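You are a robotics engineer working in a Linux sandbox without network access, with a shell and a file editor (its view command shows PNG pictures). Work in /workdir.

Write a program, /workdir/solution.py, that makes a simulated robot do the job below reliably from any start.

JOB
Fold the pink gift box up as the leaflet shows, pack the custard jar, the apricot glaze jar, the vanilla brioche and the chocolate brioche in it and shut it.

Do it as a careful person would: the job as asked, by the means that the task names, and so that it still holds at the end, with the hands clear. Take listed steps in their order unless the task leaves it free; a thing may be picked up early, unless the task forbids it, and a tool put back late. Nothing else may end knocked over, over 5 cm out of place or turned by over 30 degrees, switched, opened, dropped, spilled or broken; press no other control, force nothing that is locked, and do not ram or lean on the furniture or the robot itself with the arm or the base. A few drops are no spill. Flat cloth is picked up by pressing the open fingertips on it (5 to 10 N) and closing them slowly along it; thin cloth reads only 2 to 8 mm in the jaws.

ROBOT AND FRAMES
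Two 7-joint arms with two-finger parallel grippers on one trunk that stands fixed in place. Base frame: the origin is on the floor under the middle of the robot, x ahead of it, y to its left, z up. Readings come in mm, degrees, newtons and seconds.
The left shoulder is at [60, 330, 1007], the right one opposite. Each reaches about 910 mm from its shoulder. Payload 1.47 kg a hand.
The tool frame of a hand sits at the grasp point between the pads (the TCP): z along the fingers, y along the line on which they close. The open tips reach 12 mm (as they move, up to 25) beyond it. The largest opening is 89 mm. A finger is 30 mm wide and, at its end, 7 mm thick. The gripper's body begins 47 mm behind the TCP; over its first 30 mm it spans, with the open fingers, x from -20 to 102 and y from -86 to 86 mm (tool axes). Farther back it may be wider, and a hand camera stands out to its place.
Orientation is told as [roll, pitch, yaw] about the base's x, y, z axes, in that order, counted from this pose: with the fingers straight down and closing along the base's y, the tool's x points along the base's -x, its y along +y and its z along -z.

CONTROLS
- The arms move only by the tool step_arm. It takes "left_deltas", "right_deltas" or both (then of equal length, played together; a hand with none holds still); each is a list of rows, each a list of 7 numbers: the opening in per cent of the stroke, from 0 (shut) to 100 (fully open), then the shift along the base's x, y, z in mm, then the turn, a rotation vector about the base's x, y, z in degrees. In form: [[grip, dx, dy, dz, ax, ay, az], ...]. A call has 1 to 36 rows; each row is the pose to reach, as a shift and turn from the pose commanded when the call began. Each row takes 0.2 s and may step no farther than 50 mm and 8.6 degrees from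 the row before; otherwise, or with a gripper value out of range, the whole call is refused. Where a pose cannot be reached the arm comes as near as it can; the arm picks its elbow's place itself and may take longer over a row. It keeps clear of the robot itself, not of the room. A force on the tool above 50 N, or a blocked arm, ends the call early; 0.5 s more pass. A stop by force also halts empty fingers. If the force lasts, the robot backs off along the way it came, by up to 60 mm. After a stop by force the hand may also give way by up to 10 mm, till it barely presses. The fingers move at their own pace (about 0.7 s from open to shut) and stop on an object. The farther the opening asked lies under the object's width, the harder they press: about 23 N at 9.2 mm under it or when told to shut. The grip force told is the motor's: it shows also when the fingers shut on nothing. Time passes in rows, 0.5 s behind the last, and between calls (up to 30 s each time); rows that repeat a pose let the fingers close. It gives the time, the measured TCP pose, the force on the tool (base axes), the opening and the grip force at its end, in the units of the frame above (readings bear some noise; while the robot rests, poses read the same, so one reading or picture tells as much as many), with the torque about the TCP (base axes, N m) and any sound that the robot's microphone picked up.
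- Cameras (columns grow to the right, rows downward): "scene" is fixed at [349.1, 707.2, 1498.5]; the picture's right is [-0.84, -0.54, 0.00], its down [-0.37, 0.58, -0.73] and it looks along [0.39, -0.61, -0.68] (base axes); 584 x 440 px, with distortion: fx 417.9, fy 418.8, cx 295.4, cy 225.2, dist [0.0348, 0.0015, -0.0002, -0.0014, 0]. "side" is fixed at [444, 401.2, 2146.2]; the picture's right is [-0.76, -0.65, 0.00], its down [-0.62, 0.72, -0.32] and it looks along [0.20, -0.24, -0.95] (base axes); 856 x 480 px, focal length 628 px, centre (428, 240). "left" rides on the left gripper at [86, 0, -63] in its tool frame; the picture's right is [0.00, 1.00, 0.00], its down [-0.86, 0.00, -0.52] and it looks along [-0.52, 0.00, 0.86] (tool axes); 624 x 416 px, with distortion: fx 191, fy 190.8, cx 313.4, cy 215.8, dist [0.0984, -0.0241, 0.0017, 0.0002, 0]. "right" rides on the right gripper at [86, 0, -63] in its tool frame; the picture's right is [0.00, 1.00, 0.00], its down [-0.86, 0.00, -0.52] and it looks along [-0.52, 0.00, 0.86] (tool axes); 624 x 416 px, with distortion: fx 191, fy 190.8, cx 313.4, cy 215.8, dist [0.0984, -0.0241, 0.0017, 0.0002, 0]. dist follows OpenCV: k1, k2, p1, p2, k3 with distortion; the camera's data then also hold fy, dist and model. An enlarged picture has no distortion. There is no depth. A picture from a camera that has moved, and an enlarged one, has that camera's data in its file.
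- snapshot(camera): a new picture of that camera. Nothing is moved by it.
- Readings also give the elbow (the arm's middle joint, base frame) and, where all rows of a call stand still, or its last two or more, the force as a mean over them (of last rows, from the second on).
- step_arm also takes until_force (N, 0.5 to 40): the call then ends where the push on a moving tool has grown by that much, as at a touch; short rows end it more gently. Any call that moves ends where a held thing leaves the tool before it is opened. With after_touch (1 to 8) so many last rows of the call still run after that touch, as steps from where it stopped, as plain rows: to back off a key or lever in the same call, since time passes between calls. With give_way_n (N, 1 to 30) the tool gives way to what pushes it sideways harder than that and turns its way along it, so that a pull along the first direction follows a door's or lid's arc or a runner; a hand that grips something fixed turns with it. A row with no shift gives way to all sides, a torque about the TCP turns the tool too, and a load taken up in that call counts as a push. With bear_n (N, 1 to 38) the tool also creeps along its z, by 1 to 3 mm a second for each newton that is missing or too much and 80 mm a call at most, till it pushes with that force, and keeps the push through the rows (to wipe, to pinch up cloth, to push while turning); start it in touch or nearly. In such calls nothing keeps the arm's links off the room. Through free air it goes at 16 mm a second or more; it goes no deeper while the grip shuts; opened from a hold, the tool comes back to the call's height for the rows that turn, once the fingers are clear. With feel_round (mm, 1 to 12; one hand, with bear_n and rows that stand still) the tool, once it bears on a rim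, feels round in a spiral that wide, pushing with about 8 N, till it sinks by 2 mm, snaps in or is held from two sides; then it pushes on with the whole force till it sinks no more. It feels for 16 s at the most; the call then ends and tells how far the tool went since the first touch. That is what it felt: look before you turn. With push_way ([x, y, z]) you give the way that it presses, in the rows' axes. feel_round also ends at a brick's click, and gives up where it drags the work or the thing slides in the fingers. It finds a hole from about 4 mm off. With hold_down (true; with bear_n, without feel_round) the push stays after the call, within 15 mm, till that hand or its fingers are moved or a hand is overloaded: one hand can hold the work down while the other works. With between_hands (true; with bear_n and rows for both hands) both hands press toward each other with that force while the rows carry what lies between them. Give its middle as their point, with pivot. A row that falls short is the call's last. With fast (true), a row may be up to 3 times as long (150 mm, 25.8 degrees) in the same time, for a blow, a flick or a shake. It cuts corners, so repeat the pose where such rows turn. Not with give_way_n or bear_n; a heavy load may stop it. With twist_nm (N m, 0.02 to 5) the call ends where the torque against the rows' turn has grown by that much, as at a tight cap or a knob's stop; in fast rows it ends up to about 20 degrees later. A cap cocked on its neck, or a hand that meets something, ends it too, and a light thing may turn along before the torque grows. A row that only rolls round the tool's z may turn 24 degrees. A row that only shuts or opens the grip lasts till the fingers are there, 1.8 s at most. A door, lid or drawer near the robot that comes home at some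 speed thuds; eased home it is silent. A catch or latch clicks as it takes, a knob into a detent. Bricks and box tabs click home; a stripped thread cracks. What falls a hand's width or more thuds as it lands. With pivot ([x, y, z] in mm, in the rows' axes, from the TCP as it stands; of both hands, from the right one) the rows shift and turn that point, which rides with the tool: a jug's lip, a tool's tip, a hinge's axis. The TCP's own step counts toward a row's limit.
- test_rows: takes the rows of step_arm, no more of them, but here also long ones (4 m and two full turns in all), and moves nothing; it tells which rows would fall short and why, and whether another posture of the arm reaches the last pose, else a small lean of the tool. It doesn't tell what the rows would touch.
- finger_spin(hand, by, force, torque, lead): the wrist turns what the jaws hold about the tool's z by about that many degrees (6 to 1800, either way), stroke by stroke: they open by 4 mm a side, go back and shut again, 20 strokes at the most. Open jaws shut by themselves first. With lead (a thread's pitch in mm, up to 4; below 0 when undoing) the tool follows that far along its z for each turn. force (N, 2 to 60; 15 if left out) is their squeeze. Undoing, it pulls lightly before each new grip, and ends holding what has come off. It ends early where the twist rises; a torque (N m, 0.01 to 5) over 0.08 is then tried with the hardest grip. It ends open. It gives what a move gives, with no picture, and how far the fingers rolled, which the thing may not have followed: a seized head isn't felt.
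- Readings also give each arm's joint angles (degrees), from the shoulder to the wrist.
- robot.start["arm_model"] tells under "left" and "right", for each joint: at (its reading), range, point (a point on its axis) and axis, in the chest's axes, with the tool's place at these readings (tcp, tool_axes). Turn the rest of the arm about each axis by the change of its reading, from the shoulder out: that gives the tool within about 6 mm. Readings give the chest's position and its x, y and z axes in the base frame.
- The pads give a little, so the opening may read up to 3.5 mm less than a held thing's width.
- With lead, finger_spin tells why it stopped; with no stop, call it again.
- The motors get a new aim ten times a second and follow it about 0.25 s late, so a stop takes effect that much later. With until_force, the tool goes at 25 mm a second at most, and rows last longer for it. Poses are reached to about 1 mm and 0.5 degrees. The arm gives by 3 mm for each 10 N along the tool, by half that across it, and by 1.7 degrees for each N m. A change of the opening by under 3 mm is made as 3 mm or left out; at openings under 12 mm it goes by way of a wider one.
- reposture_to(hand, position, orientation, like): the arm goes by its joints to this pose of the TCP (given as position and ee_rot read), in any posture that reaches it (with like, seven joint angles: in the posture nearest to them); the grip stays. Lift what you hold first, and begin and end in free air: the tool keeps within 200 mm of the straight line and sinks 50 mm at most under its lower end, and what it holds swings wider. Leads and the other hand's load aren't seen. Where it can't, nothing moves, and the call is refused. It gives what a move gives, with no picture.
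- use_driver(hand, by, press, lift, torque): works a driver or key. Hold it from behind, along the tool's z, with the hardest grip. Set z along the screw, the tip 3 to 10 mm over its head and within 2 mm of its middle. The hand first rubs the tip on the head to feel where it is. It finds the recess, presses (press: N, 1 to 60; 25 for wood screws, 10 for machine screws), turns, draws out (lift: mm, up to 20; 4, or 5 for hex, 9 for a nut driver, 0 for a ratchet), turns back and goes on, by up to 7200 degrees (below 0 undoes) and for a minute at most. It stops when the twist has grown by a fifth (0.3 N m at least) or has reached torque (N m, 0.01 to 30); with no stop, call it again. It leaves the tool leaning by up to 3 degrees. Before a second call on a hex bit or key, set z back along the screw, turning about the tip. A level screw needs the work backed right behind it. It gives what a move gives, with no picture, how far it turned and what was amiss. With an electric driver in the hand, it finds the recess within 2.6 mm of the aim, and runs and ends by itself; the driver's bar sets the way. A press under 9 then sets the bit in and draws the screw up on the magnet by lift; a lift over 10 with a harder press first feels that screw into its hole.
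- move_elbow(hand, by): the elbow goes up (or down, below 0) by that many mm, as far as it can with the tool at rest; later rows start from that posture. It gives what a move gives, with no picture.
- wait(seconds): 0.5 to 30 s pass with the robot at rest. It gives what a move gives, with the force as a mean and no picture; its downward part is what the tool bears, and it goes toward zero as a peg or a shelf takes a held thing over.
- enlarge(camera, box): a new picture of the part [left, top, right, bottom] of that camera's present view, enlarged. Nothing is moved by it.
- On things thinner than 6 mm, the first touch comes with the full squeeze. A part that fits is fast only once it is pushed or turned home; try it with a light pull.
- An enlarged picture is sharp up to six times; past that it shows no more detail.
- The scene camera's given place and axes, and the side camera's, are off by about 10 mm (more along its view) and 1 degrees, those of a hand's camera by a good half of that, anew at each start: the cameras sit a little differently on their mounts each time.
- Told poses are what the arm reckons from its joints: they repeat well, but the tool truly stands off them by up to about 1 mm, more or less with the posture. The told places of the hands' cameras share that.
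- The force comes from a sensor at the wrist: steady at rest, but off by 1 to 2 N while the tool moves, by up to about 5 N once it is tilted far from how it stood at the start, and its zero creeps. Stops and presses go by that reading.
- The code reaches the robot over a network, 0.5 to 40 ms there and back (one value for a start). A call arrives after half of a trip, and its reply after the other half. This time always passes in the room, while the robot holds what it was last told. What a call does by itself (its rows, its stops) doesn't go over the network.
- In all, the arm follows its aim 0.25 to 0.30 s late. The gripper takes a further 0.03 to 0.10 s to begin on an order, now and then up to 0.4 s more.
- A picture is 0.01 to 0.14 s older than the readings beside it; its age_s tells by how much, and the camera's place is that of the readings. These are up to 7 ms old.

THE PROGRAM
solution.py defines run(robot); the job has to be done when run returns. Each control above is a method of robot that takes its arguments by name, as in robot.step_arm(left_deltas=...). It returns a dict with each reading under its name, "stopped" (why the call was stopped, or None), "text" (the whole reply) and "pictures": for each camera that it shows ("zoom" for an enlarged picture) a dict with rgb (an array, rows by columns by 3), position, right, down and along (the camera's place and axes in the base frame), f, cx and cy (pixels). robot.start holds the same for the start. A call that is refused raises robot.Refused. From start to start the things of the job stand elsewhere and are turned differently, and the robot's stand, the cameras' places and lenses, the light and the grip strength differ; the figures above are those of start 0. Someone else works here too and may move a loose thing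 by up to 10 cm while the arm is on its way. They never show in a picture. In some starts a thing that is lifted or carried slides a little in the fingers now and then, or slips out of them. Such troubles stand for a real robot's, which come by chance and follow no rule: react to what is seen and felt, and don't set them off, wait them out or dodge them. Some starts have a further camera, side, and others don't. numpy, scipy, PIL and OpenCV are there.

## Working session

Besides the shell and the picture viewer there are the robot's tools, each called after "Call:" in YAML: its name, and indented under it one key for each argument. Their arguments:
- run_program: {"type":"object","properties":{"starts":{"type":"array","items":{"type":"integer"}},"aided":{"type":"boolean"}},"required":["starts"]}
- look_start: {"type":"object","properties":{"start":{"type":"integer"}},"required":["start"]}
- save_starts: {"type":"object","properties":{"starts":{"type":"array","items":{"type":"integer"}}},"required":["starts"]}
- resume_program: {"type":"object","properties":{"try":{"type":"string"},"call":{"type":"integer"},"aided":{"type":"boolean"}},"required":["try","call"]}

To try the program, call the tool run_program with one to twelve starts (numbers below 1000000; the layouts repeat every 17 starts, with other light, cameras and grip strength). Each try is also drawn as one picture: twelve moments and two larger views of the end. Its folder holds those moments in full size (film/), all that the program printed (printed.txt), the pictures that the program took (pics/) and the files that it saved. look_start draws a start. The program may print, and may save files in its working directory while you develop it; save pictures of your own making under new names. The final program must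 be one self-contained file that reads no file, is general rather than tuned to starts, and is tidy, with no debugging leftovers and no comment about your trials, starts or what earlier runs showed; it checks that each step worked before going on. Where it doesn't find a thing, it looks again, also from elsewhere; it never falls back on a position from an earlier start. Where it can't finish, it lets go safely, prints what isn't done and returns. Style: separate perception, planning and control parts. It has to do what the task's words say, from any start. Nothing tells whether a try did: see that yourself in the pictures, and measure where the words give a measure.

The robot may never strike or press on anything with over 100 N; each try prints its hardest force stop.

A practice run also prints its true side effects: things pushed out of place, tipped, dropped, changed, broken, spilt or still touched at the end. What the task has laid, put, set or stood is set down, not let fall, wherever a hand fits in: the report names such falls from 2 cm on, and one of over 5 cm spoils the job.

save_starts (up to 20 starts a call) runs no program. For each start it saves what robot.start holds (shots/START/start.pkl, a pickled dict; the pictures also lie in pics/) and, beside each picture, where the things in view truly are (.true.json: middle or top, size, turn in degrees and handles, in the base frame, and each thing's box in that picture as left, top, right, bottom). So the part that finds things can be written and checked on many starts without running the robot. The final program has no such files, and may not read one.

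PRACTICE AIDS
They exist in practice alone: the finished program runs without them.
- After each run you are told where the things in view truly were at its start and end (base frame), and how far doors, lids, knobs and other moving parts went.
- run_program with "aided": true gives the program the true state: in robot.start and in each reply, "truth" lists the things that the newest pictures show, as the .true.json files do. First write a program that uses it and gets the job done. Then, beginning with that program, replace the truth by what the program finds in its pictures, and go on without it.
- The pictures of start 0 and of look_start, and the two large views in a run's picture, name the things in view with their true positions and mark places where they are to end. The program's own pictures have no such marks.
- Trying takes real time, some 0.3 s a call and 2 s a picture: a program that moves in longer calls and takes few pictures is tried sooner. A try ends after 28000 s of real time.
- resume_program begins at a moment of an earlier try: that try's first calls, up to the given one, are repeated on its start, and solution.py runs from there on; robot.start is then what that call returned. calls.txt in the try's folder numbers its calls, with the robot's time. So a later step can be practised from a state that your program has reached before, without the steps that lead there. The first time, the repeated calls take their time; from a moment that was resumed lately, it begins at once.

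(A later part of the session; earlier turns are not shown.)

```bash
cd /workdir && sed -n 330,500p parts/4_planning.py && cat parts/5_control.py
```

```text
        path = [Frame(x, y, box["z"], yaw) for x, y, yaw in places]
        if all(clear_of_board(board, box.at(f), margin=6) for f in path[1:]):
            break
    return path


def box_points(box, step=12):
    """Points spread over all panels."""
    points = []
    for name, (R, t) in box.frames().items():
        outline = np.array(PANELS[name][3], np.float32)
        spans = (sweep(low, high, step) for low, high in zip(outline.min(axis=0), outline.max(axis=0)))
        points += [R @ vec(*p, MID) + t for p in itertools.product(*spans) if cv2.pointPolygonTest(outline, p, False) >= 0]
    return np.array(points)


class Arm:
    """The kinematics of one arm, from the robot's own model."""

    def __init__(self, model, chest, turn):
        self.at, self.range = np.array(model["at"], float), np.array(model["range"], float)
        self.points = np.array(model["point"]) @ turn.T + chest
        self.axes = np.array(model["axis"]) @ turn.T
        self.tcp, self.tool = turn @ model["tcp"] + chest, turn @ np.array(model["tool_axes"]).T
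        self.shoulder = self.points[0]

    def span(self, pose):
        """How far the wrist is from the shoulder."""
        return np.linalg.norm(pose.backed(247).p - self.shoulder)

    def forward(self, joints):
        R, t, points, directions = np.eye(3), np.zeros(3), [], []
        for point, axis, angle in zip(self.points, self.axes, joints - self.at):
            points.append(R @ point + t)
            directions.append(R @ axis)
            turn = rot(axis, angle)
            R, t = R @ turn, R @ (point - turn @ point) + t
        return R @ self.tcp + t, R @ self.tool, np.array(points), np.array(directions)

    def solve(self, pose, joints):
        """Joint angles for the pose, near these and with the same third one, or None."""
        joints, free = np.array(joints, float), np.arange(7) != 2
        for _ in range(40):
            p, R, points, directions = self.forward(joints)
            miss = np.r_[pose.p - p, 200 * np.radians(to_rotvec(pose.R @ R.T))]
            if np.linalg.norm(miss) < 1:
                joints = wrap(joints)
                return joints if (abs(joints - self.range.mean(axis=1)) < np.ptp(self.range, axis=1) / 2 - 3).all() else None
            slope = np.vstack([np.cross(directions, p - points).T, 200 * directions.T]) * free
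            step = np.degrees(slope.T @ np.linalg.solve(slope @ slope.T + 100 * np.eye(6), miss))
            joints += step * min(1, 25 / abs(step).max())
        return None

    def postures(self, pose):
        """Postures that reach the pose, the plainest first: elbow up, wrist unturned."""
        reach = pose.backed(247).p - self.shoulder
        azimuth, found = np.degrees(np.arctan2(reach[1], reach[0])), []
        for swivel in (0, 30, -30, 60, -60):
            some = [self.solve(pose, (azimuth - swivel, 10, swivel, 100, roll, bend, 0))
                    for roll, bend in ((0, 70), (0, -40), (100, 50), (-100, 50))]
            for joints in sorted((j for j in some if j is not None), key=lambda j: abs(j[4])):
                if all(abs(joints - other).max() > 10 for other in found):
                    found.append(joints)
                    yield joints


# ======================================================================================
# Planning: how to move an item
# ======================================================================================

TILTS = np.arange(-30, 61, 10)  # within these the hand's body clears the table
WAIST = 27.0  # how far above its foot an item is held
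TRAVEL = 115.0  # how far above the table an item is carried

Move = collections.namedtuple("Move", "grasp way onward away")
Move.__doc__ = "The hand's pose on an item, the direction from which it comes, its path with the item and its path after."


class Mover:
    """Plans the right hand's moves of one item, among the box, the board and the other items."""

    def __init__(self, arm, table, board, box, found, others):
        self.arm, self.table, self.board, self.frame = arm, table, board, box.frame
        self.found, self.item, self.others = found, found.item, others
        self.wide = self.item.width + 22
        steps = np.linspace(0, 1, 16)
        top = [(*(board[0] + a * (board[1] - board[0]) + b * (board[3] - board[0])), box["z"] + BOARD_HEIGHT)
               for a in steps for b in steps]
        self.clutter = KDTree(np.vstack([box_points(box), top] + [other.middle + other.item.surface(other.axis)[0] for other in others]))

    def gap(self, poses):
        balls = np.vstack([hand_balls(pose) for pose in poses])
        return (self.clutter.query(balls[:, :3])[0] - balls[:, 3]).min()

    def ahead(self, point):
        """The azimuth in which the arm reaches out to the point."""
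        return np.degrees(np.arctan2(*(point - self.arm.shoulder)[1::-1]))

    def strain(self, pose):
        span = self.arm.span(pose)
        return max(320 - span, 0, span - 670) / 10

    def grasps(self, turns, tilts, slanting=False):
        """(cost, turn from straight ahead, tilt, way) of the grasps for which there is room, the best first."""
        point, good = self.found.waist, []
        for turn, tilt in itertools.product(turns, tilts):
            pose = grasp_pose(point, self.ahead(point) + turn, tilt, self.wide)
            for way in [UP, -pose.R[:, 2]][:1 + slanting]:
                gap = self.gap([pose.shifted(way * d) for d in (0, 25, 50, 80)] + [pose.shifted(way * 80 + 45 * UP)])
                if gap > -7:
                    good.append((abs(turn - 4) / 12 + max(6 - gap, 0) + self.strain(pose), turn, tilt, way))
        return sorted(good, key=lambda grasp: grasp[0])

    def into_box(self):
        """Moves that take an upright item round the front of the open lid to its place in the box."""
        item, frame, point, (u, v) = self.item, self.frame, self.found.waist, self.item.slot
        if not self.found.upright or frame.local(point)[1] > -165:
            return
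        route = [(-25, -220, TRAVEL), (-25, v, TRAVEL), (min(u, 21), v, 107), (u, v, 79), (u, v, WAIST + 15)]
        route = [frame.pose(grasp_pose(p, 0, item.tilt, item.squeeze)) for p in route]
        away = [frame.pose(grasp_pose(p, 0, item.tilt, item.width + 9)) for p in ((u, v, WAIST), (u - 10, v, 82), (-40, v, 137))]
        for _, turn, tilt, way in self.grasps(range(-80, 81, 10), [item.tilt])[:4]:
            lifted = grasp_pose((*point[:2], frame.o[2] + 102), self.ahead(point) + turn, tilt, item.squeeze)
            aside = lifted.shifted(frame.R @ (0, min(-240 - frame.local(lifted.p)[1], 0), 3))
            yield Move(grasp_pose(point, self.ahead(point) + turn, tilt, self.wide), way, [lifted, aside] + route, away)

    def clear_spots(self):
        """Points on the table or the board, right of the box, where an item can be set down and taken again."""
        grid = self.frame.point([(u, v, 0) for u in range(-60, 181, 24) for v in range(-560, -205, 25)])
        return [spot + BOARD_HEIGHT * UP * (outside < 0) for spot, outside in zip(grid, board_gap(self.board, grid))
                if self.table.local(spot)[0] > 60 and spot[1] > self.board[:, 1].min() + 30 and not -27 < outside < 38
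                and all(np.linalg.norm((other.middle - spot)[:2]) > 80 for other in self.others)]

    def transfer(self, turn, tilt, way, end_tilt):
        """The best move from this grasp to a clear spot, where the fingers lean by end_tilt, or None."""
        point, best = self.found.waist, (np.inf, None)
        grasp = grasp_pose(point, self.ahead(point) + turn, tilt, self.wide)
        start = vec(*(point + 80 * way)[:2], self.frame.o[2] + TRAVEL, turn, tilt)
        for spot, end_turn in itertools.product(self.clear_spots, range(-60, 61, 30)):
            end = vec(*spot[:2], start[2], end_turn, end_tilt)
            down = grasp_pose(spot + WAIST * UP, self.ahead(spot) + end_turn, end_tilt, self.wide)
            cost = (self.strain(down) + abs(end_turn) / 30 + abs(end_turn - turn) / 90 + np.linalg.norm(spot - point) / 150
                    + abs(np.linalg.norm((spot - self.arm.shoulder)[:2]) - 520) / 50)
            if cost < best[0]:
                across = [grasp_pose(q[:3], self.ahead(q[:3]) + q[3], q[4], self.item.squeeze) for q in np.linspace(start, end, 9)]
                away = [down.shifted(up * UP) for up in (0, 30, 60, 110)]
                gap = min(self.gap(across), self.gap(away))
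                cost += max(12 - gap, 0)
                if gap > -3 and cost < best[0]:
                    onward = [grasp.shifted(80 * way)] + across + [down.shifted(15 * UP)]
                    best = (cost, Move(grasp, way, [pose.opened(self.item.squeeze) for pose in onward], away))
        return best[1]

    def onto_clear_spot(self, wanted=0):
        """Moves that bring the item into the clear and, as far as one turn of the hand allows, onto its foot."""
        axis, plain, options = self.found.axis, self.ahead(self.found.waist), []
        heading = np.degrees(np.arctan2(axis[1], axis[0])) - plain
        turns = range(-180, 180, 20) if abs(axis[2]) > 0.9 else wrap(heading + vec(0, 180))
        for cost, turn, tilt, way in self.grasps(turns, TILTS, slanting=True):
            pitch = np.degrees(np.arctan2(axis @ lean(plain + turn, 90), axis[2]))
            for rest in (0, self.item.lying, -self.item.lying, 180):
                end_tilt = tilt + wrap(pitch - rest)
                short = abs(end_tilt - np.clip(end_tilt, TILTS[0], TILTS[-1]))
                if short < 20:
                    options.append((cost + abs(abs(rest) - wanted) / 4 + short / 5, turn, tilt, way, np.clip(end_tilt, TILTS[0], TILTS[-1])))
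        moves = (self.transfer(*option[1:]) for option in sorted(options, key=lambda option: option[0])[:12])
        return (move for move in moves if move)

    def moves(self):
        return itertools.chain(self.into_box(), self.onto_clear_spot())


# ======================================================================================
# Control: moving the arms and reading them
# ======================================================================================

STROKE = 88.9


class OutOfReach(Trouble):
    """An arm cannot take a pose."""


class Slipped(Trouble):
    """What the hand carried has left it."""


def trouble_of(reply):
    if not reply["stopped"]:
        return OutOfReach("a pose is out of reach")
    return Slipped("a thing slipped") if "left the tool" in reply["stopped"] else Trouble(reply["stopped"])


def last_row(reply, count):
    """The number of the row in which a call of count rows has ended early."""
    row = re.search(r"row (\d+)", reply["stopped"] or reply["text"])
    return min(int(row.group(1)), count) if row else count


class Rig:
    """The two arms and their cameras."""

    def __init__(self, robot):
        self.robot = robot
        self.readings = robot.start
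        chest, turn = np.array(robot.start["chest position"]), np.array(robot.start["chest axes"]).T
        self.arm = {s: Arm(robot.start["arm_model"][NAME[s]], chest, turn) for s in SIDES}
        self.sent = {s: self.measured(s) for s in SIDES}
        self.aim = dict(self.sent)
        self.mounts = {camera: np.zeros(6) for camera in MOUNT_DOUBT}
        self.clicks = 0

    # ---- readings

    def note(self, reply):
        self.readings = reply
        self.clicks += sum(line.count("click") for line in reply["text"].split("\n") if "heard" in line)
        return reply

    def measured(self, s):
        turn = Rotation.from_euler("xyz", self.readings[NAME[s] + "_ee_rot"], degrees=True).as_matrix()
        return Pose(self.readings[NAME[s] + "_position"], turn @ TOOL_DOWN, self.readings[NAME[s] + "_opening"])

    def force(self, s):
        return np.array(self.readings[NAME[s] + "_wrist_force"], float)

    def grips(self, s):
        """Whether something keeps the jaws from closing as far as they were told to."""
        return self.measured(s).w > self.sent[s].w + 1.5

    def arm_balls(self, s):
        """Balls that cover an arm between its shoulder and its wrist."""
        pose, elbow = self.measured(s), np.array(self.readings[NAME[s] + "_elbow"], float)
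        wrist = pose.backed(247).p
        chain = np.vstack([np.linspace(self.arm[s].shoulder, elbow, 6), np.linspace(elbow, wrist, 8)])
        return np.column_stack([chain, np.full(len(chain), 85.0)])

    def view(self, camera, picture):
        view = View(camera, picture, self.mounts[camera])
        for s in SIDES:
            if NAME[s] != camera:
                view.hide_balls(self.arm_balls(s))
                view.hide_balls(hand_balls(self.measured(s)) + (0, 0, 0, 8))
        return view

    def snapshot(self, camera):
        return self.view(camera, self.robot.snapshot(camera=camera)["pictures"][camera])

    def close_up(self, view, points):
        """A new, enlarged picture of these points by the camera of view, which has not moved."""
        pixels = view.project(points)
        low, high = np.maximum(pixels.min(axis=0) - 12, 0), np.minimum(pixels.max(axis=0) + 12, view.size)
        if (high - low).min() < 24:
            return view
        reply = self.robot.enlarge(camera=view.camera, box=[int(x) for x in (*low, *high)])
        return self.view(view.camera, reply["pictures"]["zoom"])

    # ---- paths

    def swing_spin(self, s, pose):
        """The tool's lean and its spin, counted so that the camera never passes the arm's own shoulder."""
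        z = pose.R[:, 2]
        axis = np.cross(-UP, z)
        swing = axis / max(np.linalg.norm(axis), 1e-9) * np.degrees(np.arctan2(np.linalg.norm(axis), -z[2]))
        rest = from_rotvec(-swing) @ pose.R @ TOOL_DOWN
        spin = np.degrees(np.arctan2(rest[1, 0], rest[0, 0]))
        reach = pose.backed(150).p - self.arm[s].shoulder
        azimuth = np.degrees(np.arctan2(reach[1], reach[0]))
        return vec(swing[0], swing[1], azimuth + s * ((s * (spin - azimuth)) % 360))

    def rows(self, starts, paths, mm, deg):
        """The hands' paths in step with each other, cut into rows of at most mm and deg."""
        rows, last = [], dict(starts)
        for i in range(max(len(path) for path in paths.values())):
            goal = {s: path[min(i, len(path) - 1)] for s, path in paths.items()}
            turn = {s: (self.swing_spin(s, last[s]), self.swing_spin(s, goal[s])) for s in paths}
            count = max(max(np.linalg.norm(goal[s].p - last[s].p) / mm,
                            1.1 * np.linalg.norm(turn[s][1] - turn[s][0]) / deg) for s in paths)
            count = max(1, int(np.ceil(count - 1e-6)))
            for t in np.arange(1, count + 1) / count:
                row = {}
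                for s in paths:
                    a, b, spin = turn[s][0] + t * (turn[s][1] - turn[s][0])
                    R = from_rotvec((a, b, 0)) @ rot(UP, spin) @ TOOL_DOWN
                    tip = (1 - t) * last[s].backed(-20).p + t * goal[s].backed(-20).p
                    row[s] = Pose(tip, R, goal[s].w).backed(20)
                rows.append(row)
            last = goal
        return rows

    def deltas(self, rows):
        """The rows as the robot takes them: from the last commanded pose, turns counted on past a half."""
        arguments = {}
        for s in rows[0]:
            lines, turn = [], np.zeros(3)
            for row in rows:
                short = to_rotvec(row[s].R @ self.sent[s].R.T)
                long = short * (1 - 360 / max(np.linalg.norm(short), 1e-6))
                turn = short if np.linalg.norm(short - turn) <= np.linalg.norm(long - turn) else long
                grip = np.clip(100 * row[s].w / STROKE, 0, 100)
                lines.append([float(x) for x in (grip, *(row[s].p - self.sent[s].p), *turn)])
            arguments[NAME[s] + "_deltas"] = lines
        return arguments

    def one_call(self, rows):
        """How many of the rows fit into one call."""
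        for i, row in enumerate(rows[:36]):
            if any(np.linalg.norm(to_rotvec(row[s].R @ self.sent[s].R.T)) > 160 for s in row):
                return max(i, 1)
        return min(len(rows), 36)

    def resume_from_measured(self):
        self.sent = {s: self.measured(s).opened(self.sent[s].w) for s in SIDES}

    # ---- moves

    def go(self, paths, frame=None, mm=40, deg=8, carrying=False):
        """Move the hands along their paths ({side: pose or poses}, in frame if one is given)."""
        paths = {s: path if isinstance(path, list) else [path] for s, path in paths.items()}
        paths = {s: [frame.pose(q) if frame else q for q in path] for s, path in paths.items()}
        rows, hitches = self.rows(self.sent, paths, mm, deg), 0
        while rows:
            count = self.one_call(rows)
            reply = self.note(self.robot.step_arm(**self.deltas(rows[:count])))
            self.sent.update(rows[count - 1])
            stopped = reply["stopped"] or ""
            if not stopped and "out of reach" not in reply["text"]:
                self.aim.update(rows[count - 1])
                rows = rows[count:]
                continue
            done, hitches = last_row(reply, count), hitches + 1
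            self.sent.update(rows[done - 1])
            if stopped:
                self.resume_from_measured()
                goes_on = "left the tool" in stopped and not carrying
            elif self.fell_short_by_little(reply["text"]):
                goes_on = True
                if done == len(rows):
                    return self.aim.update(rows[-1])
            else:
                goes_on, done = hitches < 4 and self.raise_elbows(reply["text"]), done - 1
            if not goes_on or hitches > 8:
                self.aim = dict(self.sent)
                raise trouble_of(reply)
            rest = rows[min(done, len(rows) - 1):]
            rows = self.rows(self.sent, {s: [row.get(s, self.aim[s]) for row in rest] for s in SIDES}, mm + 1, deg + 0.5)

    def fell_short_by_little(self, text):
        """Note where the hands that fell short have stayed, and tell whether that is near enough."""
        little = True
        for s in SIDES:
            miss = re.search(NAME[s] + r" hand out of reach.*?short by ([\d.]+) mm and ([\d.]+) deg", text)
            if miss:
                mm, deg = map(float, miss.groups())
                self.sent[s] = Pose((self.sent[s] if mm < 2 else self.measured(s)).p, self.measured(s).R, self.sent[s].w)
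                little &= mm <= 3 and deg <= 6
        return little

    def raise_elbows(self, text):
        """Raise the elbow of each arm that fell short, and tell whether one has moved."""
        before = np.r_[self.joints(LEFT), self.joints(RIGHT)]
        for s in SIDES:
            if NAME[s] + " hand out of reach" in text:
                with contextlib.suppress(self.robot.Refused):
                    self.note(self.robot.move_elbow(hand=NAME[s], by=250))
        return abs(np.r_[self.joints(LEFT), self.joints(RIGHT)] - before).max() > 3

    def shift(self, s, by, mm=40):
        self.go({s: self.aim[s].shifted(by)}, mm=mm)

    def grip(self, openings):
        self.go({s: [self.aim[s].opened(w)] * 4 for s, w in openings.items()})

    def feel(self, s, by, force):
        """Move straight on until the push has grown by force.  Gives how far it went, or None if it met nothing."""
        start, way = self.sent[s], unit(by)
        rows = self.rows(self.sent, {s: [start.shifted(by)]}, max(2.0, np.linalg.norm(by) / 35), 8)
        reply = self.note(self.robot.step_arm(**self.deltas(rows), until_force=force))
        stopped = reply["stopped"]
        if not stopped and "out of reach" in reply["text"]:
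            self.sent.update(rows[last_row(reply, len(rows)) - 1])
            little = self.fell_short_by_little(reply["text"])
            self.aim[s] = self.sent[s]
            if not little:
                raise trouble_of(reply)
            return None
        gone = (self.measured(s).p - start.p) @ way
        self.aim[s] = self.sent[s] = start.shifted(way * gone if stopped else by)
        if stopped and "as much as was asked" not in stopped:
            self.resume_from_measured()
            self.aim = dict(self.sent)
            raise trouble_of(reply)
        return gone if stopped else None

    def wait(self, seconds):
        self.note(self.robot.wait(seconds=seconds))

    # ---- postures

    def joints(self, s):
        return np.array(self.readings[NAME[s] + "_joint angles"], float)

    def reposture(self, s, pose, joints):
        angles = Rotation.from_matrix(pose.R @ TOOL_DOWN).as_euler("xyz", degrees=True)
        try:
            reply = self.note(self.robot.reposture_to(hand=NAME[s], position=pose.p.tolist(),
                                                      orientation=angles.tolist(), like=joints.tolist()))
        except self.robot.Refused:
            return False
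        self.aim[s] = self.sent[s] = Pose(pose.p, pose.R, self.sent[s].w)
        if reply["stopped"]:
            self.resume_from_measured()
        return not reply["stopped"]

    def reaches(self, s, path):
        """Whether the arm can follow this path from where it is."""
        path = path[::len(path) // 20 + 1] + path[-1:]
        rows = self.rows(self.sent, {s: path}, 400, 50)
        return "fall short" not in self.robot.test_rows(**self.deltas(rows[:36]))["text"]

    def fly(self, poses, frame=None):
        """Bring the hands through free air to these poses, and the arms into their plain postures."""
        poses = {s: frame.pose(q) if frame else q for s, q in poses.items()}
        with contextlib.suppress(OutOfReach):
            self.go(poses, mm=45)
        for s, pose in poses.items():
            for joints in itertools.islice(self.arm[s].postures(pose), 3):
                there = np.linalg.norm(self.sent[s].p - pose.p) < 1
                if there and abs(joints - self.joints(s)).max() < 25 or self.reposture(s, pose, joints):
                    break

    def prepare(self, s, path, frame=None):
        """Go to the path's first pose, in free air, and take a posture from which the rest is in reach."""
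        first, *rest = [frame.pose(q) if frame else q for q in path]
        with contextlib.suppress(OutOfReach):
            self.go({s: first}, mm=45)
            if self.reaches(s, rest):
                return
        for joints in self.arm[s].postures(first):
            if self.reposture(s, first, joints) and self.reaches(s, rest):
                self.go({s: first})
                return
        raise OutOfReach(f"the {NAME[s]} arm cannot follow its path")
```

```bash
cd /workdir && sed -n 1,330p parts/6_job.py
```

```text
# ======================================================================================
# The steps of the job
# ======================================================================================

PLACE = {"x": 5, "y": 5, "yaw": 2}
PARK = {s: Pose((390, 500 * s, 1080), axes(-UP, (1, 0, 0)), 0) for s in SIDES}


def require(condition, complaint):
    if not condition:
        raise Trouble(complaint)


def arc(pose_at, first, last, step=5):
    return [pose_at(angle) for angle in sweep(first, last, step)]


class Job:
    def __init__(self, robot):
        self.rig = Rig(robot)
        self.box = self.table = self.board = self.scene = None
        self.views, self.packed = [], {}

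    # ---- looking

    def pictures(self, box):
        """What both hands' cameras and the scene camera show of the box."""
        self.views = [self.rig.snapshot(NAME[s]) for s in SIDES] + [self.rig.close_up(self.scene, box.corners())]
        return self.views

    def glance(self, folds=None):
        """Measure the box's place and these folds ({panel: how far it may be off}) from where the hands are."""
        box = refit_box(self.pictures(self.box), self.box, {**PLACE, **(folds or {})})
        share, count = agreement(self.views, box)
        require(share > 0.6 and count > 30, "the box does not show as it should")
        self.box = box

    def look(self, folds=None, sides=SIDES):
        """The same from above the box and, failing that, from other places."""
        for turn, higher in ((0, 0), (25, 50), (-20, 50)):
            above = Frame(self.box["x"], self.box["y"], self.box["z"] + higher, turn)
            self.rig.fly({s: LOOK[s] for s in sides}, above)
            try:
                return self.glance(folds)
            except Trouble:
                pass
        raise Trouble("the box does not show as it should")

    def feel_height(self, box):
        """The table's height, by a touch on the blank."""
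        rig = self.rig
        rig.fly({LEFT: box.frame.pose(probe_pose(200)), RIGHT: PARK[RIGHT]})
        rig.go({LEFT: probe_pose(18)}, box.frame)
        require(rig.feel(LEFT, -30 * UP, 2) is not None, "the table is not where it seems to be")
        height = rig.measured(LEFT).backed(-tip_length(0)).p[2] - CARD
        rig.go({LEFT: probe_pose(200)}, box.frame)
        return height

    def survey(self):
        """Find the blank, the table's edge and the board, and learn how the cameras sit on their mounts."""
        rig, unknown = self.rig, {"x": 50, "y": 50, "z": 50, "yaw": 10}
        views = [rig.snapshot(camera) for camera in ("scene", "left", "right")]
        self.scene = views[0]
        box = search_flat_blank(views, np.arange(620, 861, 30))
        box = fit_box(views, box, unknown, rig.mounts, (40, 30, 25, 18, 12, 8, 5, 4))
        middle = Frame(*box.frame.point((55, 0, 0)), 0)
        views = views[1:]
        for poses in SURVEY:
            rig.fly(poses, middle)
            views += [rig.snapshot(NAME[s]) for s in SIDES]
        views.append(rig.close_up(self.scene, box.corners()))
        box = fit_box(views, box, unknown, rig.mounts)
        self.box, self.views = fit_box(views, box.but({"z": self.feel_height(box)}), PLACE, rig.mounts), views
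        self.scene.set_mount(rig.mounts["scene"])
        share, count = agreement(views, self.box)
        require(share > 0.85 and count > 500, "the flat blank is not found")
        self.table = find_table_edge(views, self.box)
        require(self.table is not None, "the table's edge is not found")
        self.board = find_board(views + [self.scene], self.table)
        require(self.board is not None, "the board is not found")
        self.look()

    # ---- the front and back walls

    def bring_to_edge(self):
        """Slide the blank square to the table's edge, so that its front panel overhangs."""
        rig, lead = self.rig, vec(-4, 0, 0)
        for attempt in range(7):
            spot = working_spot(self.table, self.board, self.box, 80, margin=18)
            off = vec(*spot.local(self.box.frame.o)[:2], wrap(self.box["yaw"] - spot.yaw))
            if -6 < off[0] < 5 and -8 < off[1] < 25 and abs(off[2]) < 3:
                return
            frame = self.box.frame
            rig.go({s: [drag_pose(s, frame, z) for z in (200, 60)] for s in SIDES}, mm=45)
            self.glance()
            if np.linalg.norm(self.box.frame.o - frame.o) < 10:
                # The blank lags behind the fingers, so they go on by a share of what was missing before.
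                lead = np.clip(lead - 0.6 * off * (attempt > 0), (-12, -5, -3), (12, 5, 3))
                path = slide_path(self.board, self.box, Frame(*spot.point((*lead[:2], 0)), spot.yaw + lead[2]))
                rig.go({s: drag_pose(s, frame, 12) for s in SIDES})
                rig.go({s: drag_pose(s, frame, -2) for s in SIDES}, mm=4)
                rig.go({s: [drag_pose(s, f, -2) for f in path] for s in SIDES}, mm=10)
                rig.go({s: [drag_pose(s, path[-1], z) for z in (4, 15, 200)] for s in SIDES})
                self.box = self.box.at(spot)
            self.look()
        raise Trouble("the blank will not slide to the table's edge")

    def fold_back_wall(self):
        """Tip the blank over the table's edge to get a finger under it, hold it down and swing the wall over."""
        rig, flat = self.rig, self.box["back"] < 30
        if flat:
            self.bring_to_edge()
        frame, first = self.box.frame, 20 if flat else self.box["back"] - 12
        swing = np.clip((rig.arm[LEFT].span(frame.pose(back_push(45))) - 668) / 3.5, 0, 15)
        push = functools.partial(back_push, swing=swing)
        beside = back_push(first, 2 * swing).shifted((0, 60, 0))
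        rig.prepare(LEFT, [beside.shifted((-20, 0, 130)), beside] + arc(push, first, 142, 12), frame)
        rig.go({LEFT: beside}, frame)
        if flat:
            edge = -self.table.local(frame.point((0, -35, 0)))[0]
            rig.prepare(RIGHT, [seesaw_pose(edge, 0, 130), seesaw_pose(edge, 26), hold_from_front(60)], frame)
            rig.go({RIGHT: seesaw_pose(edge, 0, 12)}, frame)
            rig.go({RIGHT: [seesaw_pose(edge, a, -a / 17) for a in (0, 13, 26)]}, frame, mm=3)
        rig.go({LEFT: push(first)}, frame, mm=15)
        if flat:
            rig.go({RIGHT: [seesaw_pose(edge, 13), seesaw_pose(edge, 0, 10)]}, frame, mm=4)
            rig.go({RIGHT: seesaw_pose(edge, 0, 90)}, frame)
        rig.prepare(RIGHT, [hold_from_front(110), hold_from_front(-8)], frame)
        rig.go({RIGHT: hold_from_front(30)}, frame)
        rig.go({RIGHT: hold_from_front(-8)}, frame, mm=5)
        rig.go({LEFT: arc(push, first, 142, 4)}, frame, mm=15)
        rig.wait(30)
        rig.go({LEFT: arc(push, 142, 68, 4)}, frame, mm=15)
        rig.go({LEFT: [back_push(68, swing + 12).shifted(d) for d in ((0, 62, 15), (-55, 68, 110))],
                RIGHT: [hold_from_front(15), hold_from_front(140).shifted((-20, -50, 0))]}, frame)
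        self.box = self.box.but({"back": 78, "lid": -6})
        self.look({"back": 20, "lid": 8, ("back ear", LEFT): 10, ("back ear", RIGHT): 10, ("wing", LEFT): 8})
        require(self.box["back"] > 62, "the back wall does not stand")

    def fold_front_wall(self):
        """Lift the overhanging front panel, then crease it far past upright with the bottom held down."""
        rig, flat = self.rig, self.box["front"] < 30
        if flat:
            self.bring_to_edge()
        frame, first = self.box.frame, -12 if flat else self.box["front"] - 18
        before = front_push(first).shifted((-32, 0, 0))
        rig.prepare(LEFT, [hold_from_left(0, 150).shifted((-30, 60, 0)), hold_from_left(0, -5)], frame)
        rig.go({LEFT: hold_from_left(0, 15)}, frame)
        rig.prepare(RIGHT, [before.shifted((30, -60, 150)), before] + arc(front_push, first, 142, 15), frame)
        rig.go({RIGHT: [before.shifted((0, 0, 70)), before]}, frame)
        rig.go({LEFT: hold_from_left(0, -5), RIGHT: front_push(first)}, frame, mm=8)
        rig.go({RIGHT: arc(front_push, first, 110, 4) + arc(front_push, 110, 50, 4)}, frame, mm=15)
        rig.go({LEFT: [hold_from_left(0, 12), hold_from_left(35, 12)]}, frame)
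        rig.go({LEFT: hold_from_left(35, -5)}, frame, mm=5)
        rig.go({RIGHT: arc(front_push, 50, 142, 4)}, frame, mm=15)
        rig.wait(30)
        rig.go({RIGHT: arc(front_push, 142, 62, 4)}, frame, mm=15)
        rig.go({LEFT: [hold_from_left(35, 15), hold_from_left(10, 150).shifted((0, 70, 0))],
                RIGHT: [front_push(62).shifted(d) for d in ((-30, -30, 40), (-20, -70, 150))]}, frame)
        self.box = self.box.but({"front": 79})
        self.look({"front": 20, "back": 4, "lid": 4})
        require(self.box["front"] > 62, "the front wall does not stand")

    # ---- the ears

    def hold_front_wall(self, s):
        """Take the front wall in hand s and stand it upright."""
        rig, frame, angle = self.rig, self.box.frame, self.box["front"]
        rig.fly({-s: PARK[-s]})
        rig.prepare(s, [front_pinch(s, angle, 45, 190), front_pinch(s, angle, 45)], frame)
        rig.go({s: front_pinch(s, angle, 45)}, frame)
        rig.grip({s: 0})
        require(1 < rig.measured(s).w < 6, "the front wall is not in the hand")
        rig.go({s: [front_pinch(s, 90.5), front_pinch(s, 90.5).shifted((0, 0, -3))]}, frame, mm=8)
        self.box = self.box.but({"front": 90.5})

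    def carry(self, s, spot):
        """Slide the box to spot by the front wall that hand s holds."""
        held = front_pinch(s, 90.5)
        path = [self.box.frame] + slide_path(self.board, self.box, spot)
        self.rig.go({s: [f.pose(held.shifted(UP)) for f in path] + [spot.pose(held.shifted(-3 * UP))]}, mm=15, deg=3)
        self.box = self.box.at(spot)

    def free_front_wall(self, s):
        self.rig.grip({s: 40})
        self.rig.go({s: front_pinch(s, 88, 40, 170)}, self.box.frame)

    def straighten_wing(self):
        """Bend back the left wing, which raising the back wall has left in the side flap's way."""
        rig, frame, turn = self.rig, self.box.frame, functools.partial(wing_turn, self.box)
        near = turn(self.box["wing", LEFT], 45)
        rig.prepare(LEFT, [near.backed(55), near, turn(-24)], frame)
        rig.go({LEFT: near}, frame)
        rig.grip({LEFT: 0})
        rig.go({LEFT: arc(turn, self.box["wing", LEFT], -24) + arc(turn, -24, -5)}, frame, mm=10)
        rig.grip({LEFT: 30})
        rig.go({LEFT: [turn(-5, 30).backed(42).shifted(d) for d in ((0, 0, 0), (-60, 30, 0))]}, frame)
        self.box = self.box.but({("wing", LEFT): -5})

    def fold_ears(self, s):
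        """Crease both ears of side s inward while the other hand holds the front wall."""
        rig = self.rig
        room = [ear_push(s, end, 85, angle).shifted((0, s * out, 0))
                for end in (1, -1) for angle, out in ((-30, 40), (30, 0), (140, 0))]
        self.hold_front_wall(-s)
        self.carry(-s, working_spot(self.table, self.board, self.box, 84, (470, 470), room, 15))
        self.look({"back": 4, "lid": 4, ("back ear", s): 10, ("front ear", s): 5}, [s])
        if s == LEFT and self.box["wing", s] > 0:
            self.straighten_wing()
        frame, out = self.box.frame, vec(0, 45 * s, 0)
        for end, wall in ((1, "back"), (-1, "front")):
            push = functools.partial(ear_push, s, end, self.box[wall])
            first = min(self.box[wall + " ear", s], 50) - 25
            rig.prepare(s, [push(first).shifted(out + 110 * UP), push(first), push(70), push(142)], frame)
            rig.go({s: [push(first).shifted(out), push(first)]}, frame)
            rig.go({s: arc(push, first, 142, 8)}, frame, mm=12)
            rig.wait(10)
            rig.go({s: arc(push, 142, 60, 8) + [push(60).shifted(out + 40 * UP)]}, frame, mm=12)
            self.box = self.box.but({(wall + " ear", s): 82})
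        rig.shift(s, 100 * UP)
        self.free_front_wall(-s)
        self.box = self.box.but({"front": 80})
        self.look({"front": 5, "back": 5, "lid": 4, ("back ear", s): 15, ("front ear", s): 15, ("wing", s): 8})
        require(min(self.box["back ear", s], self.box["front ear", s]) > 62, f"a {NAME[s]} ear does not stay in")

    # ---- the side walls

    def square_walls(self):
        """Stand both walls upright by pressing on the left ears, then keep them so by the right ears."""
        rig, frame = self.rig, self.box.frame
        path, over = squaring_path(self.box["back"], self.box["front"]), ears_pinch(105, 45).shifted((-30, 0, 0))
        above, eased = path[0].shifted(15 * UP), path[-1].opened(path[-1].w + 5)
        rig.prepare(LEFT, [above.backed(70).shifted(45 * UP), above, eased], frame)
        rig.prepare(RIGHT, [over.shifted((-10, 0, 70)), ears_pinch(41, 45)], frame)
        rig.go({LEFT: [above.backed(40), above], RIGHT: over}, frame)
        rig.go({LEFT: path[0]}, frame, mm=3)
        rig.go({LEFT: [pose for pose in path for _ in range(2)]}, frame)
        rig.grip({LEFT: eased.w})
        rig.go({RIGHT: ears_pinch(41, 45)}, frame)
        rig.grip({RIGHT: 0})
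        require(1 < rig.measured(RIGHT).w < 7, "the right ears are not in the hand")
        rig.go({LEFT: [eased.shifted(20 * UP), eased.shifted(60 * UP).backed(70)]}, frame)
        rig.shift(RIGHT, -3 * UP)
        self.box = squared = self.box.but({"front": 89.5, "back": 89.5, ("back ear", RIGHT): 90, ("front ear", RIGHT): 90})
        self.look({"back": 8}, [LEFT])
        require(self.box["back"] > 85, "the back wall does not stand upright")
        self.box = squared

    def roll_side(self, s, spot):
        """Raise side flap s, slide the box to spot, roll the flap over the ears and press its tabs home.

        The other hand holds the box, and tips it at first to let a finger under the flap.
        """
        rig, frame = self.rig, self.box.frame
        lift, roll, rock = (functools.partial(pose_at, s) for pose_at in (flap_lift, flap_roll, flap_rock))
        first, held = 38, frame.local_pose(rig.aim[-s])
        rising = [lift(first).backed(60).shifted(90 * UP)] + arc(lift, first, 90, 35)
        rolling = [lift(90)] + arc(roll, 0, 180, 15) + [seat_pose(s, 100)]
        rig.prepare(s, rising + [frame.local_pose(spot.pose(q)) for q in rolling], frame)
        tipped = held.turned((1, 0, 0), 25 * s, vec(0, -103 * s, 0)).shifted(3 * UP)
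        rig.go({s: lift(first).backed(60), -s: tipped}, frame, deg=3)
        rig.go({s: lift(first)}, frame, mm=15)
        rig.go({-s: held}, frame, deg=3)
        rig.go({s: arc(lift, first, 90)}, frame, mm=15)
        self.box = self.box.but({("outer", s): 90})
        if np.linalg.norm(spot.o - frame.o) > 1:
            rig.go({s: [f.pose(lift(90)) for f in (frame, spot, spot)],
                    -s: [f.pose(held.shifted(z * UP)) for f, z in ((frame, 4), (spot, 4), (spot, 0))]}, mm=10)
            self.box, frame = self.box.at(spot), spot
        rig.go({s: arc(roll, 0, 180)}, frame, mm=8)
        clicks = rig.clicks
        for inward in (1, 1, 2, 3):
            if rig.clicks == clicks:
                rig.go({s: [rock(-2)] * 3 + arc(rock, -2, -7, 1) + arc(rock, -7, inward, 1) + [rock(inward)]}, frame)
        rig.grip({s: 30})
        rig.go({s: [roll(180).opened(30).shifted(d) for d in ((-10, 0, 30), (-30, 10 * s, 75))]}, frame)
        rig.go({s: [seat_pose(s, 100), seat_pose(s, 82)]}, frame)
        rig.feel(s, -30 * UP, 25)
        rig.go({s: [seat_pose(s, 110), seat_pose(s, 170).shifted((-30, 30 * s, 0))]}, frame)
        self.box = self.box.but({("outer", s): 90, ("top", s): 90, ("inner", s): 90, "front": 89.5, "back": 89.5,
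                                 ("back ear", s): 90, ("front ear", s): 90})

    def lean_lid(self):
        """Bend the lid back, out of the way of the packing."""
        away = lid_lean(15).shifted((-20, -60, 0))
        self.rig.prepare(RIGHT, [away, lid_lean(15), lid_lean(-34)], self.box.frame)
        self.rig.go({RIGHT: arc(lid_lean, 15, -34, 7) + arc(lid_lean, -34, 0, 12) + [away]}, self.box.frame, mm=15)
        self.box = self.box.but({"lid": -14})

    def check_side(self, s, clicks):
        self.look({"lid": 6, ("outer", s): 15, ("top", s): 15})
        require(self.rig.clicks > clicks and self.box["outer", s] > 80, f"the {NAME[s]} wall is not locked")
        self.box = self.box.but({("outer", s): 90, ("top", s): 90})

    def fold_left_wall(self):
        clicks = self.rig.clicks
        spot = working_spot(self.table, self.board, self.box, 84, (585, 535), margin=15)
        if np.linalg.norm(spot.o - self.box.frame.o) > 20:
            self.hold_front_wall(LEFT)
            self.carry(LEFT, spot)
            self.free_front_wall(LEFT)
            self.look({"front": 8, "back": 4, "lid": 4})
        self.square_walls()
        self.roll_side(LEFT, self.box.frame)
        self.rig.grip({RIGHT: 30})
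        self.rig.go({RIGHT: [ears_pinch(80, 30).shifted((-25, 0, 0)), ears_pinch(170, 30).shifted((-50, 0, 0))]}, self.box.frame)
        self.check_side(LEFT, clicks)

    def fold_right_wall(self):
        clicks = self.rig.clicks
        self.hold_front_wall(LEFT)
        folded = self.box.but({("outer", RIGHT): 90})
        self.roll_side(RIGHT, working_spot(self.table, self.board, folded, 118, (490, 490), margin=85))
        self.lean_lid()
        self.rig.fly({RIGHT: PARK[RIGHT]})
        self.free_front_wall(LEFT)
        self.check_side(RIGHT, clicks)

    # ---- packing

    def locate(self, views, item, near, reach):
        """The item's foot, on the board or else on the table or in the box."""
        foot = find_item(views, item, near, reach, self.box["z"] + BOARD_HEIGHT)
        if foot is None or board_gap(self.board, [foot])[0] > 0:
            foot = find_item(views, item, near, reach, self.box["z"] + 1)
        return foot

    def look_for_items(self, spots):
```

```bash
cd /workdir && sed -n 330,548p parts/6_job.py; cat parts/7_run.py; cat /tmp/tf.py
```

```text
    def look_for_items(self, spots):
        """Where the items stand, seen by the right hand from above these spots."""
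        views = []
        for spot in spots:
            reach = spot - self.rig.arm[RIGHT].shoulder[:2]
            self.rig.fly({RIGHT: grasp_pose((*spot, self.box["z"] + 200), np.degrees(np.arctan2(*reach[::-1])), 30, 88)})
            views.append(self.rig.snapshot("right"))
        near = np.mean(spots, axis=0)
        feet = {item: self.locate(views, item, near, 200 + abs(spots - near).max()) for item in ITEMS}
        return {item: foot for item, foot in feet.items() if foot is not None}

    def look_into_box(self):
        """Measure the box's place, and tell which items stand in it and where."""
        self.look({"lid": 5}, [RIGHT])
        frame = self.box.frame
        self.rig.go({RIGHT: grasp_pose((-25, 0, 150), 0, 30, 88)}, frame)
        view = self.rig.snapshot("right")
        feet = {item: find_item([view], item, frame.o, 110, frame.o[2] + CARD, IN_THE_BOX) for item in ITEMS}
        self.packed = {item: foot for item, foot in feet.items()
                       if foot is not None and (abs(frame.local(foot)[:2]) < (50, 85)).all()}

    def search_item(self, item):
        """Look for the item over the board and then round about.  Gives the feet of all that show."""
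        middle, front = self.board.mean(axis=0), self.box.frame.point((-30, -220, 0))[:2]
        for spots in ([middle], [middle + (60, -70), middle + (-40, 60)], [front, (front + middle) / 2]):
            feet = self.look_for_items(np.array(spots))
            if item in feet:
                return feet
        raise Trouble(f"the {item.name} is not found")

    def hover_over(self, item, foot, obstacles):
        """Bring the open hand above the item, so that it can also carry it to its place.  Gives the azimuth."""
        rig = self.rig
        for azimuth in grasp_azimuths(item, foot, rig.arm[RIGHT].shoulder, obstacles):
            down = [grasp_pose(foot + z * UP, azimuth, item.tilt, item.width + 22) for z in (110, 60, 0)]
            with contextlib.suppress(OutOfReach):
                rig.prepare(RIGHT, down + carry_path(item, foot, azimuth, self.box.frame))
                rig.go({RIGHT: down[1]})
                return azimuth
        raise Trouble(f"the {item.name} is out of reach")

    def pick_up(self, item):
        """Take the item in the right hand, following it if it is moved meanwhile.  Gives its way to the box."""
        rig, feet = self.rig, self.search_item(item)
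        foot = feet.pop(item)
        obstacles = np.vstack([box_points(self.box)] + [item_points(*other) for other in feet.items()])
        for _ in range(4):
            azimuth = self.hover_over(item, foot, obstacles)
            before, foot = foot, self.locate([rig.snapshot("right")], item, foot, 120)
            require(foot is not None, f"the {item.name} is no longer where it was")
            if np.linalg.norm(foot - before) < 10:
                break
        rig.go({RIGHT: grasp_pose(foot + 45 * UP, azimuth, item.tilt, item.width + 22)})
        require(rig.feel(RIGHT, -45 * UP, 4) is None, f"the hand cannot get round the {item.name}")
        rig.grip({RIGHT: item.squeeze})
        require(item.holds(rig.measured(RIGHT).w), f"the {item.name} is not in the hand")
        rig.go({RIGHT: rig.aim[RIGHT].shifted(8 * UP)}, mm=4, carrying=True)
        return carry_path(item, foot, azimuth, self.box.frame)

    def put_in(self, item, path):
        """Carry the item along the path and set it down at its end."""
        rig, (u, v) = self.rig, item.slot
        rig.go({RIGHT: path}, mm=28, carrying=True)
        require(item.holds(rig.measured(RIGHT).w), f"the {item.name} has slipped from the hand")
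        rig.feel(RIGHT, -28 * UP, 2)
        rig.grip({RIGHT: item.width + 9})
        away = [grasp_pose(p, 0, item.tilt, item.width + 9) for p in ((u - 10, v, 55), (-40, v, 110))]
        rig.go({RIGHT: away}, self.box.frame)

    def pack(self, item):
        self.rig.fly({LEFT: PARK[LEFT]})
        if item not in self.packed:
            self.put_in(item, self.pick_up(item))
            self.look_into_box()
        require(item in self.packed, f"the {item.name} does not stand in the box")

    # ---- the lid

    def crease_tuck(self):
        """Fold the tuck flap over in the right hand's jaws while the left hand holds the box."""
        rig = self.rig
        self.look({"lid": 5, "tuck": 10})
        frame, lid, tuck = self.box.frame, self.box["lid"], self.box["tuck"]
        rig.prepare(LEFT, [wall_pinch(-45, 170, 30), wall_pinch(-25, 50, 30)], frame)
        rig.go({LEFT: [wall_pinch(-30, 100, 30), wall_pinch(-25, 50, 30)]}, frame)
        rig.grip({LEFT: 0})
        require(4 < rig.measured(LEFT).w < 14, "the left wall is not in the hand")
        rig.shift(LEFT, -3 * UP)
        over = arc(lambda a: tuck_pinch(np.interp(a, [0, 60, 140], [lid, -8, -25]), a), tuck, 142, 6)
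        back = arc(lambda a: tuck_pinch(np.interp(a, [80, 142], [lid - 2, -25]), a), 142, 80, 7)
        near = tuck_pinch(lid, tuck, 50)
        rig.prepare(RIGHT, [near.backed(60), near] + over, frame)
        rig.go({RIGHT: near}, frame)
        rig.grip({RIGHT: 0})
        require(1 < rig.measured(RIGHT).w < 6, "the tuck flap is not in the hand")
        rig.go({RIGHT: over}, frame, mm=10)
        rig.wait(15)
        rig.go({RIGHT: back}, frame)
        rig.grip({s: 30 for s in SIDES})
        rig.go({RIGHT: back[-1].opened(30).backed(90), LEFT: wall_pinch(-40, 150, 30)}, frame)
        self.box = self.box.but({"tuck": 80})
        self.look({"lid": 8, "tuck": 15})
        require(self.box["tuck"] > 60, "the tuck flap does not stay folded")

    def crease_wings(self):
        """With a wing in each hand, bend the lid forward a little, then fold the wings."""
        rig, frame, lid = self.rig, self.box.frame, self.box["lid"]
        wing = {s: self.box["wing", s] for s in SIDES}
        bend = {s: arc(lambda a: wing_pinch(s, a, wing[s]).shifted(-1.5 * UP), lid, 30, 6)
                + arc(lambda a: wing_pinch(s, a, wing[s]), 30, 3, 6) for s in SIDES}
        fold = {s: [wing_pinch(s, 3, a) for a in np.linspace(wing[s], 78, 12)]
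                + arc(lambda a: wing_pinch(s, np.interp(a, [40, 78], [11, 3]), a), 78, 40) for s in SIDES}
        near = {s: wing_pinch(s, lid, wing[s], 40) for s in SIDES}
        for s in SIDES:
            rig.prepare(s, [near[s].backed(55), near[s]] + bend[s] + fold[s], frame)
        rig.go(near, frame)
        rig.grip({s: 0 for s in SIDES})
        require(all(1 < rig.measured(s).w < 6 for s in SIDES), "a wing is not in the hand")
        rig.go(bend, frame, mm=10)
        rig.go(fold, frame, mm=10)
        rig.grip({s: 25 for s in SIDES})
        rig.go({s: fold[s][-1].opened(25).backed(70) for s in SIDES}, frame)
        self.box = self.box.but({"lid": 11, ("wing", LEFT): 38, ("wing", RIGHT): 38})
        self.look({"lid": 8, "tuck": 5, ("wing", LEFT): 12, ("wing", RIGHT): 12})
        require(min(self.box["wing", s] for s in SIDES) > 22, "a wing does not stay folded")

    def lower_lid(self):
        """Press the wings in, push the lid down till they are between the side walls, and keep it there."""
        rig, frame, lid = self.rig, self.box.frame, self.box["lid"]
        for s in SIDES:
            beside = lid_corner(s, lid, gap=16, out=80)
            rig.prepare(s, [beside.shifted(50 * UP), beside, lid_corner(s, lid), lid_corner(s, 69)], frame)
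        rig.go({s: lid_corner(s, lid, gap=16, out=80) for s in SIDES}, frame)
        rig.go({s: [lid_corner(s, lid, gap=16, out=26), lid_corner(s, lid, gap=6)] for s in SIDES}, frame, mm=6)
        rig.go({s: arc(functools.partial(lid_corner, s), lid, 52) for s in SIDES}, frame, mm=8)
        require(all(np.linalg.norm(rig.force(s)) < 12 for s in SIDES), "the wings do not go in between the walls")
        rig.go({s: [lid_corner(s, 52, opening, out=8) for opening in (50, 65, 80)] for s in SIDES}, frame, mm=4)
        rig.go({LEFT: [lid_corner(LEFT, 52, 80, 25, out) for out in (12, 60)]}, frame)
        # Pushing the lid has drawn the box forward.
        self.box = self.box.at(Frame(*frame.point((-13, 0, 0)), frame.yaw))
        rig.go({LEFT: [lid_press(44).shifted((0, 60, 60)), lid_press(44).shifted(15 * UP)]}, self.box.frame)
        rig.shift(LEFT, -29 * UP, mm=4)
        rig.go({RIGHT: [lid_corner(RIGHT, 52, 80, 25, out) for out in (12, 110)]}, frame)
        self.box = self.box.but({"lid": 50, ("wing", LEFT): 88, ("wing", RIGHT): 88})

    def tuck_in(self):
        """Steer the tuck flap in behind the front wall while the left hand lowers the lid."""
        rig, frame = self.rig, self.box.frame
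        lid, press = lid_follower(frame.local_pose(rig.aim[LEFT]))
        ready = tuck_push(50, 60, 38).shifted((-20, 0, 0))
        rig.go({LEFT: press(50), RIGHT: [ready.shifted((-20, -60, 40)), ready]}, frame)
        rig.go({RIGHT: arc(lambda a: tuck_push(50, a, 33), 60, 117, 8)}, frame, mm=8)
        steer = [tuck_push(a, *lookup([(50, 117, 33), (63, 117, 26), (69, 110, 23)], a)) for a in sweep(50, 69, 3)]
        rig.go({LEFT: arc(press, 50, 69, 3), RIGHT: steer}, frame, mm=5)
        rig.shift(RIGHT, frame.R @ (-40, -20, 20), mm=10)
        self.box = self.box.but({"lid": 69, "tuck": 97})

    def shut_lid(self):
        rig = self.rig
        self.lower_lid()
        self.look({"x": 10, "lid": 8, "tuck": 5}, [RIGHT])
        self.tuck_in()
        self.look({"lid": 5, "tuck": 15}, [RIGHT])
        require(self.box["tuck"] > 88, "the tuck flap is not behind the front wall")
        lid, press = lid_follower(self.box.frame.local_pose(rig.aim[LEFT]))
        rig.go({LEFT: arc(press, lid, 84, 3)}, self.box.frame, mm=4)
        require(rig.feel(LEFT, -24 * UP, 10) is not None, "the lid does not come home")
        rig.shift(LEFT, 20 * UP, mm=5)
        rig.shift(LEFT, 100 * UP)
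        self.box = self.box.but({"lid": 90, "tuck": 90})
        self.look({"lid": 10})
        require(self.box["lid"] > 82, "the lid does not stay shut")

    # ---- the whole job

    def set_down(self, s):
        """Lower what the hand holds till it stands, if need be from another posture of the arm."""
        try:
            self.rig.feel(s, -200 * UP, 2)
        except OutOfReach:
            self.rig.fly({s: self.rig.aim[s].shifted(60 * UP)})
            self.rig.feel(s, -200 * UP, 2)

    def let_go(self):
        """Set down or release what the hands hold, draw them back along their fingers and raise them."""
        rig = self.rig
        rig.resume_from_measured()
        rig.aim = dict(rig.sent)
        for s in sorted(SIDES, key=lambda s: rig.grips(s)):
            with contextlib.suppress(Trouble, rig.robot.Refused):
                if rig.grips(s):
                    if rig.measured(s).w > 30:
                        self.set_down(s)
                    rig.grip({s: rig.measured(s).w + 12})
            if self.box is not None and rig.aim[s].p[2] < self.box["z"] + 250:
                with contextlib.suppress(Trouble, rig.robot.Refused):
                    rig.go({s: rig.aim[s].backed(60)}, mm=15)
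                with contextlib.suppress(Trouble, rig.robot.Refused):
                    rig.shift(s, (self.box["z"] + 270 - rig.aim[s].p[2]) * UP)

    def steps(self):
        """What each step is for, the step, and how to take stock before it is tried again."""
        def review(*panels):
            return functools.partial(self.look, {"lid": 8, **{panel: 35 for panel in panels}})

        def side(s):
            return [(part, s) for part in ("outer", "top", "inner")]

        return [("finding the blank and the board", self.survey, functools.partial(self.rig.fly, PARK)),
                ("folding the back wall", self.fold_back_wall, review("back")),
                ("folding the front wall", self.fold_front_wall, review("front")),
                *[(f"folding the {NAME[s]} ears", functools.partial(self.fold_ears, s),
                   review("front", "back", ("front ear", s), ("back ear", s))) for s in SIDES],
                ("folding the left wall", self.fold_left_wall, review("front", "back", *side(LEFT))),
                ("folding the right wall", self.fold_right_wall, review(*side(RIGHT))),
                *[(f"packing the {item.name}", functools.partial(self.pack, item), self.look_into_box) for item in ITEMS],
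                ("folding the tuck flap", self.crease_tuck, review("tuck")),
                ("folding the lid's wings", self.crease_wings, review(("wing", LEFT), ("wing", RIGHT))),
                ("shutting the lid", self.shut_lid, review("lid", "tuck"))]


def carry_out(job, purpose, step, review):
    """Try a step a few times, letting go and looking anew in between.  Tells whether it has worked."""
    for attempt in range(4):
        try:
            if attempt:
                review()
            step()
            return True
        except (Trouble, job.rig.robot.Refused) as trouble:
            print(f"Trouble in {purpose}: {trouble}")
            job.let_go()
    return False


def run(robot):
    job = Job(robot)
    steps = job.steps()
    while steps and carry_out(job, *steps[0]):
        steps.pop(0)
    with contextlib.suppress(Trouble, robot.Refused):
        job.rig.fly(PARK)
    print("Not done: " + ", ".join(step[0] for step in steps) if steps else "The box is folded, packed and shut.")
import pickle,sys,numpy as np,time,re,glob
sys.path.insert(0,'/tmp'); from new import *
from multiprocessing import Pool
D,LAY=pickle.load(open('/tmp/D.pkl','rb'))
END={'103':(528,169,-2),'105':(531,234,0),'108':(488,120,0),'109':(490,116,0),'110':(490,125,-1),'115':(486,250,0),'116':(485,187,0),'117':(530,121,0),'118':(492,227,0)}
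def board_of(k):
    T=LAY[k]; c=np.mean([T[i.name]['centre'][:2] for i in ITEMS],axis=0)
    return np.array(rectangle(-90,90,-90,90))@rot(UP,T['custard jar']['yaw'])[:2,:2].T+c
def one(d):
    v=View('right',d['pic'],d['mount']); T=LAY[d['k']]
    if d['box']: box=Box(d['box'])
    else: x,y,a=END[d['run'][-3:]]; box=Box(dict(x=x,y=y,z=740,yaw=a))
    b=board_of(d['k']); F=ItemFinder([v],box,b); t=time.time()
    over=np.hypot(*(v.p[:2]-box.frame.o[:2]))<60 and v.p[2]<1030
    if over: seen=F.find(box.frame.o,90)
    elif v.p[1]<box['y']-170: seen=F.find(b.mean(0),260)
    else: return []
    out=[]
    for i,f in seen.items():
        if F.in_box(f.middle): e=np.linalg.norm(box.frame.local(f.middle)[:2]-i.slot); w='box' if over else 'boxfar'
        else: e=np.linalg.norm((f.middle-T[i.name]['centre'])[:2]); w='open'
        out.append((d['run'],d['num'],i.name[:3],w,round(f.score,2),round(e,1),round(f.axis[2],1),np.round(f.middle).astype(int).tolist()))
    return out+[(d['run'],d['num'],'n','box' if over else 'open',len(seen),time.time()-t)]
if __name__=='__main__':
    R=sum(Pool(2).map(one,[d for d in D if d['run'][:3] in('087','088') and not (d['run'][-3:] in('103','105','110') and d['num']>(417 if '103' in d['run'] else 395))],4),[]); pickle.dump(R,open('/tmp/R.pkl','wb'))
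    for w in('open','box'):
        for n in('cus','apr','van','cho'):
            g=np.array([r[4:6] for r in R if r[2]==n and r[3]==w and r[5]<12 and r[6]==1]); print(w,n,len(g),'score min/5%/med',g[:,0].min(),np.percentile(g[:,0],5).round(2),np.median(g[:,0]),'err med/max',np.median(g[:,1]),g[:,1].max())
    for r in R:
        if r[2]!='n' and r[3]!='boxfar' and (r[5]>=12 or r[6]!=1): print(r)
    import itertools
    for run,g in itertools.groupby([r for r in R if r[2]=='n'],key=lambda r:r[0]): print(run,' '.join(f"{r[3][0]}{r[4]}" for r in g))
    print('time',max(r[5] for r in R if r[2]=='n'))
```

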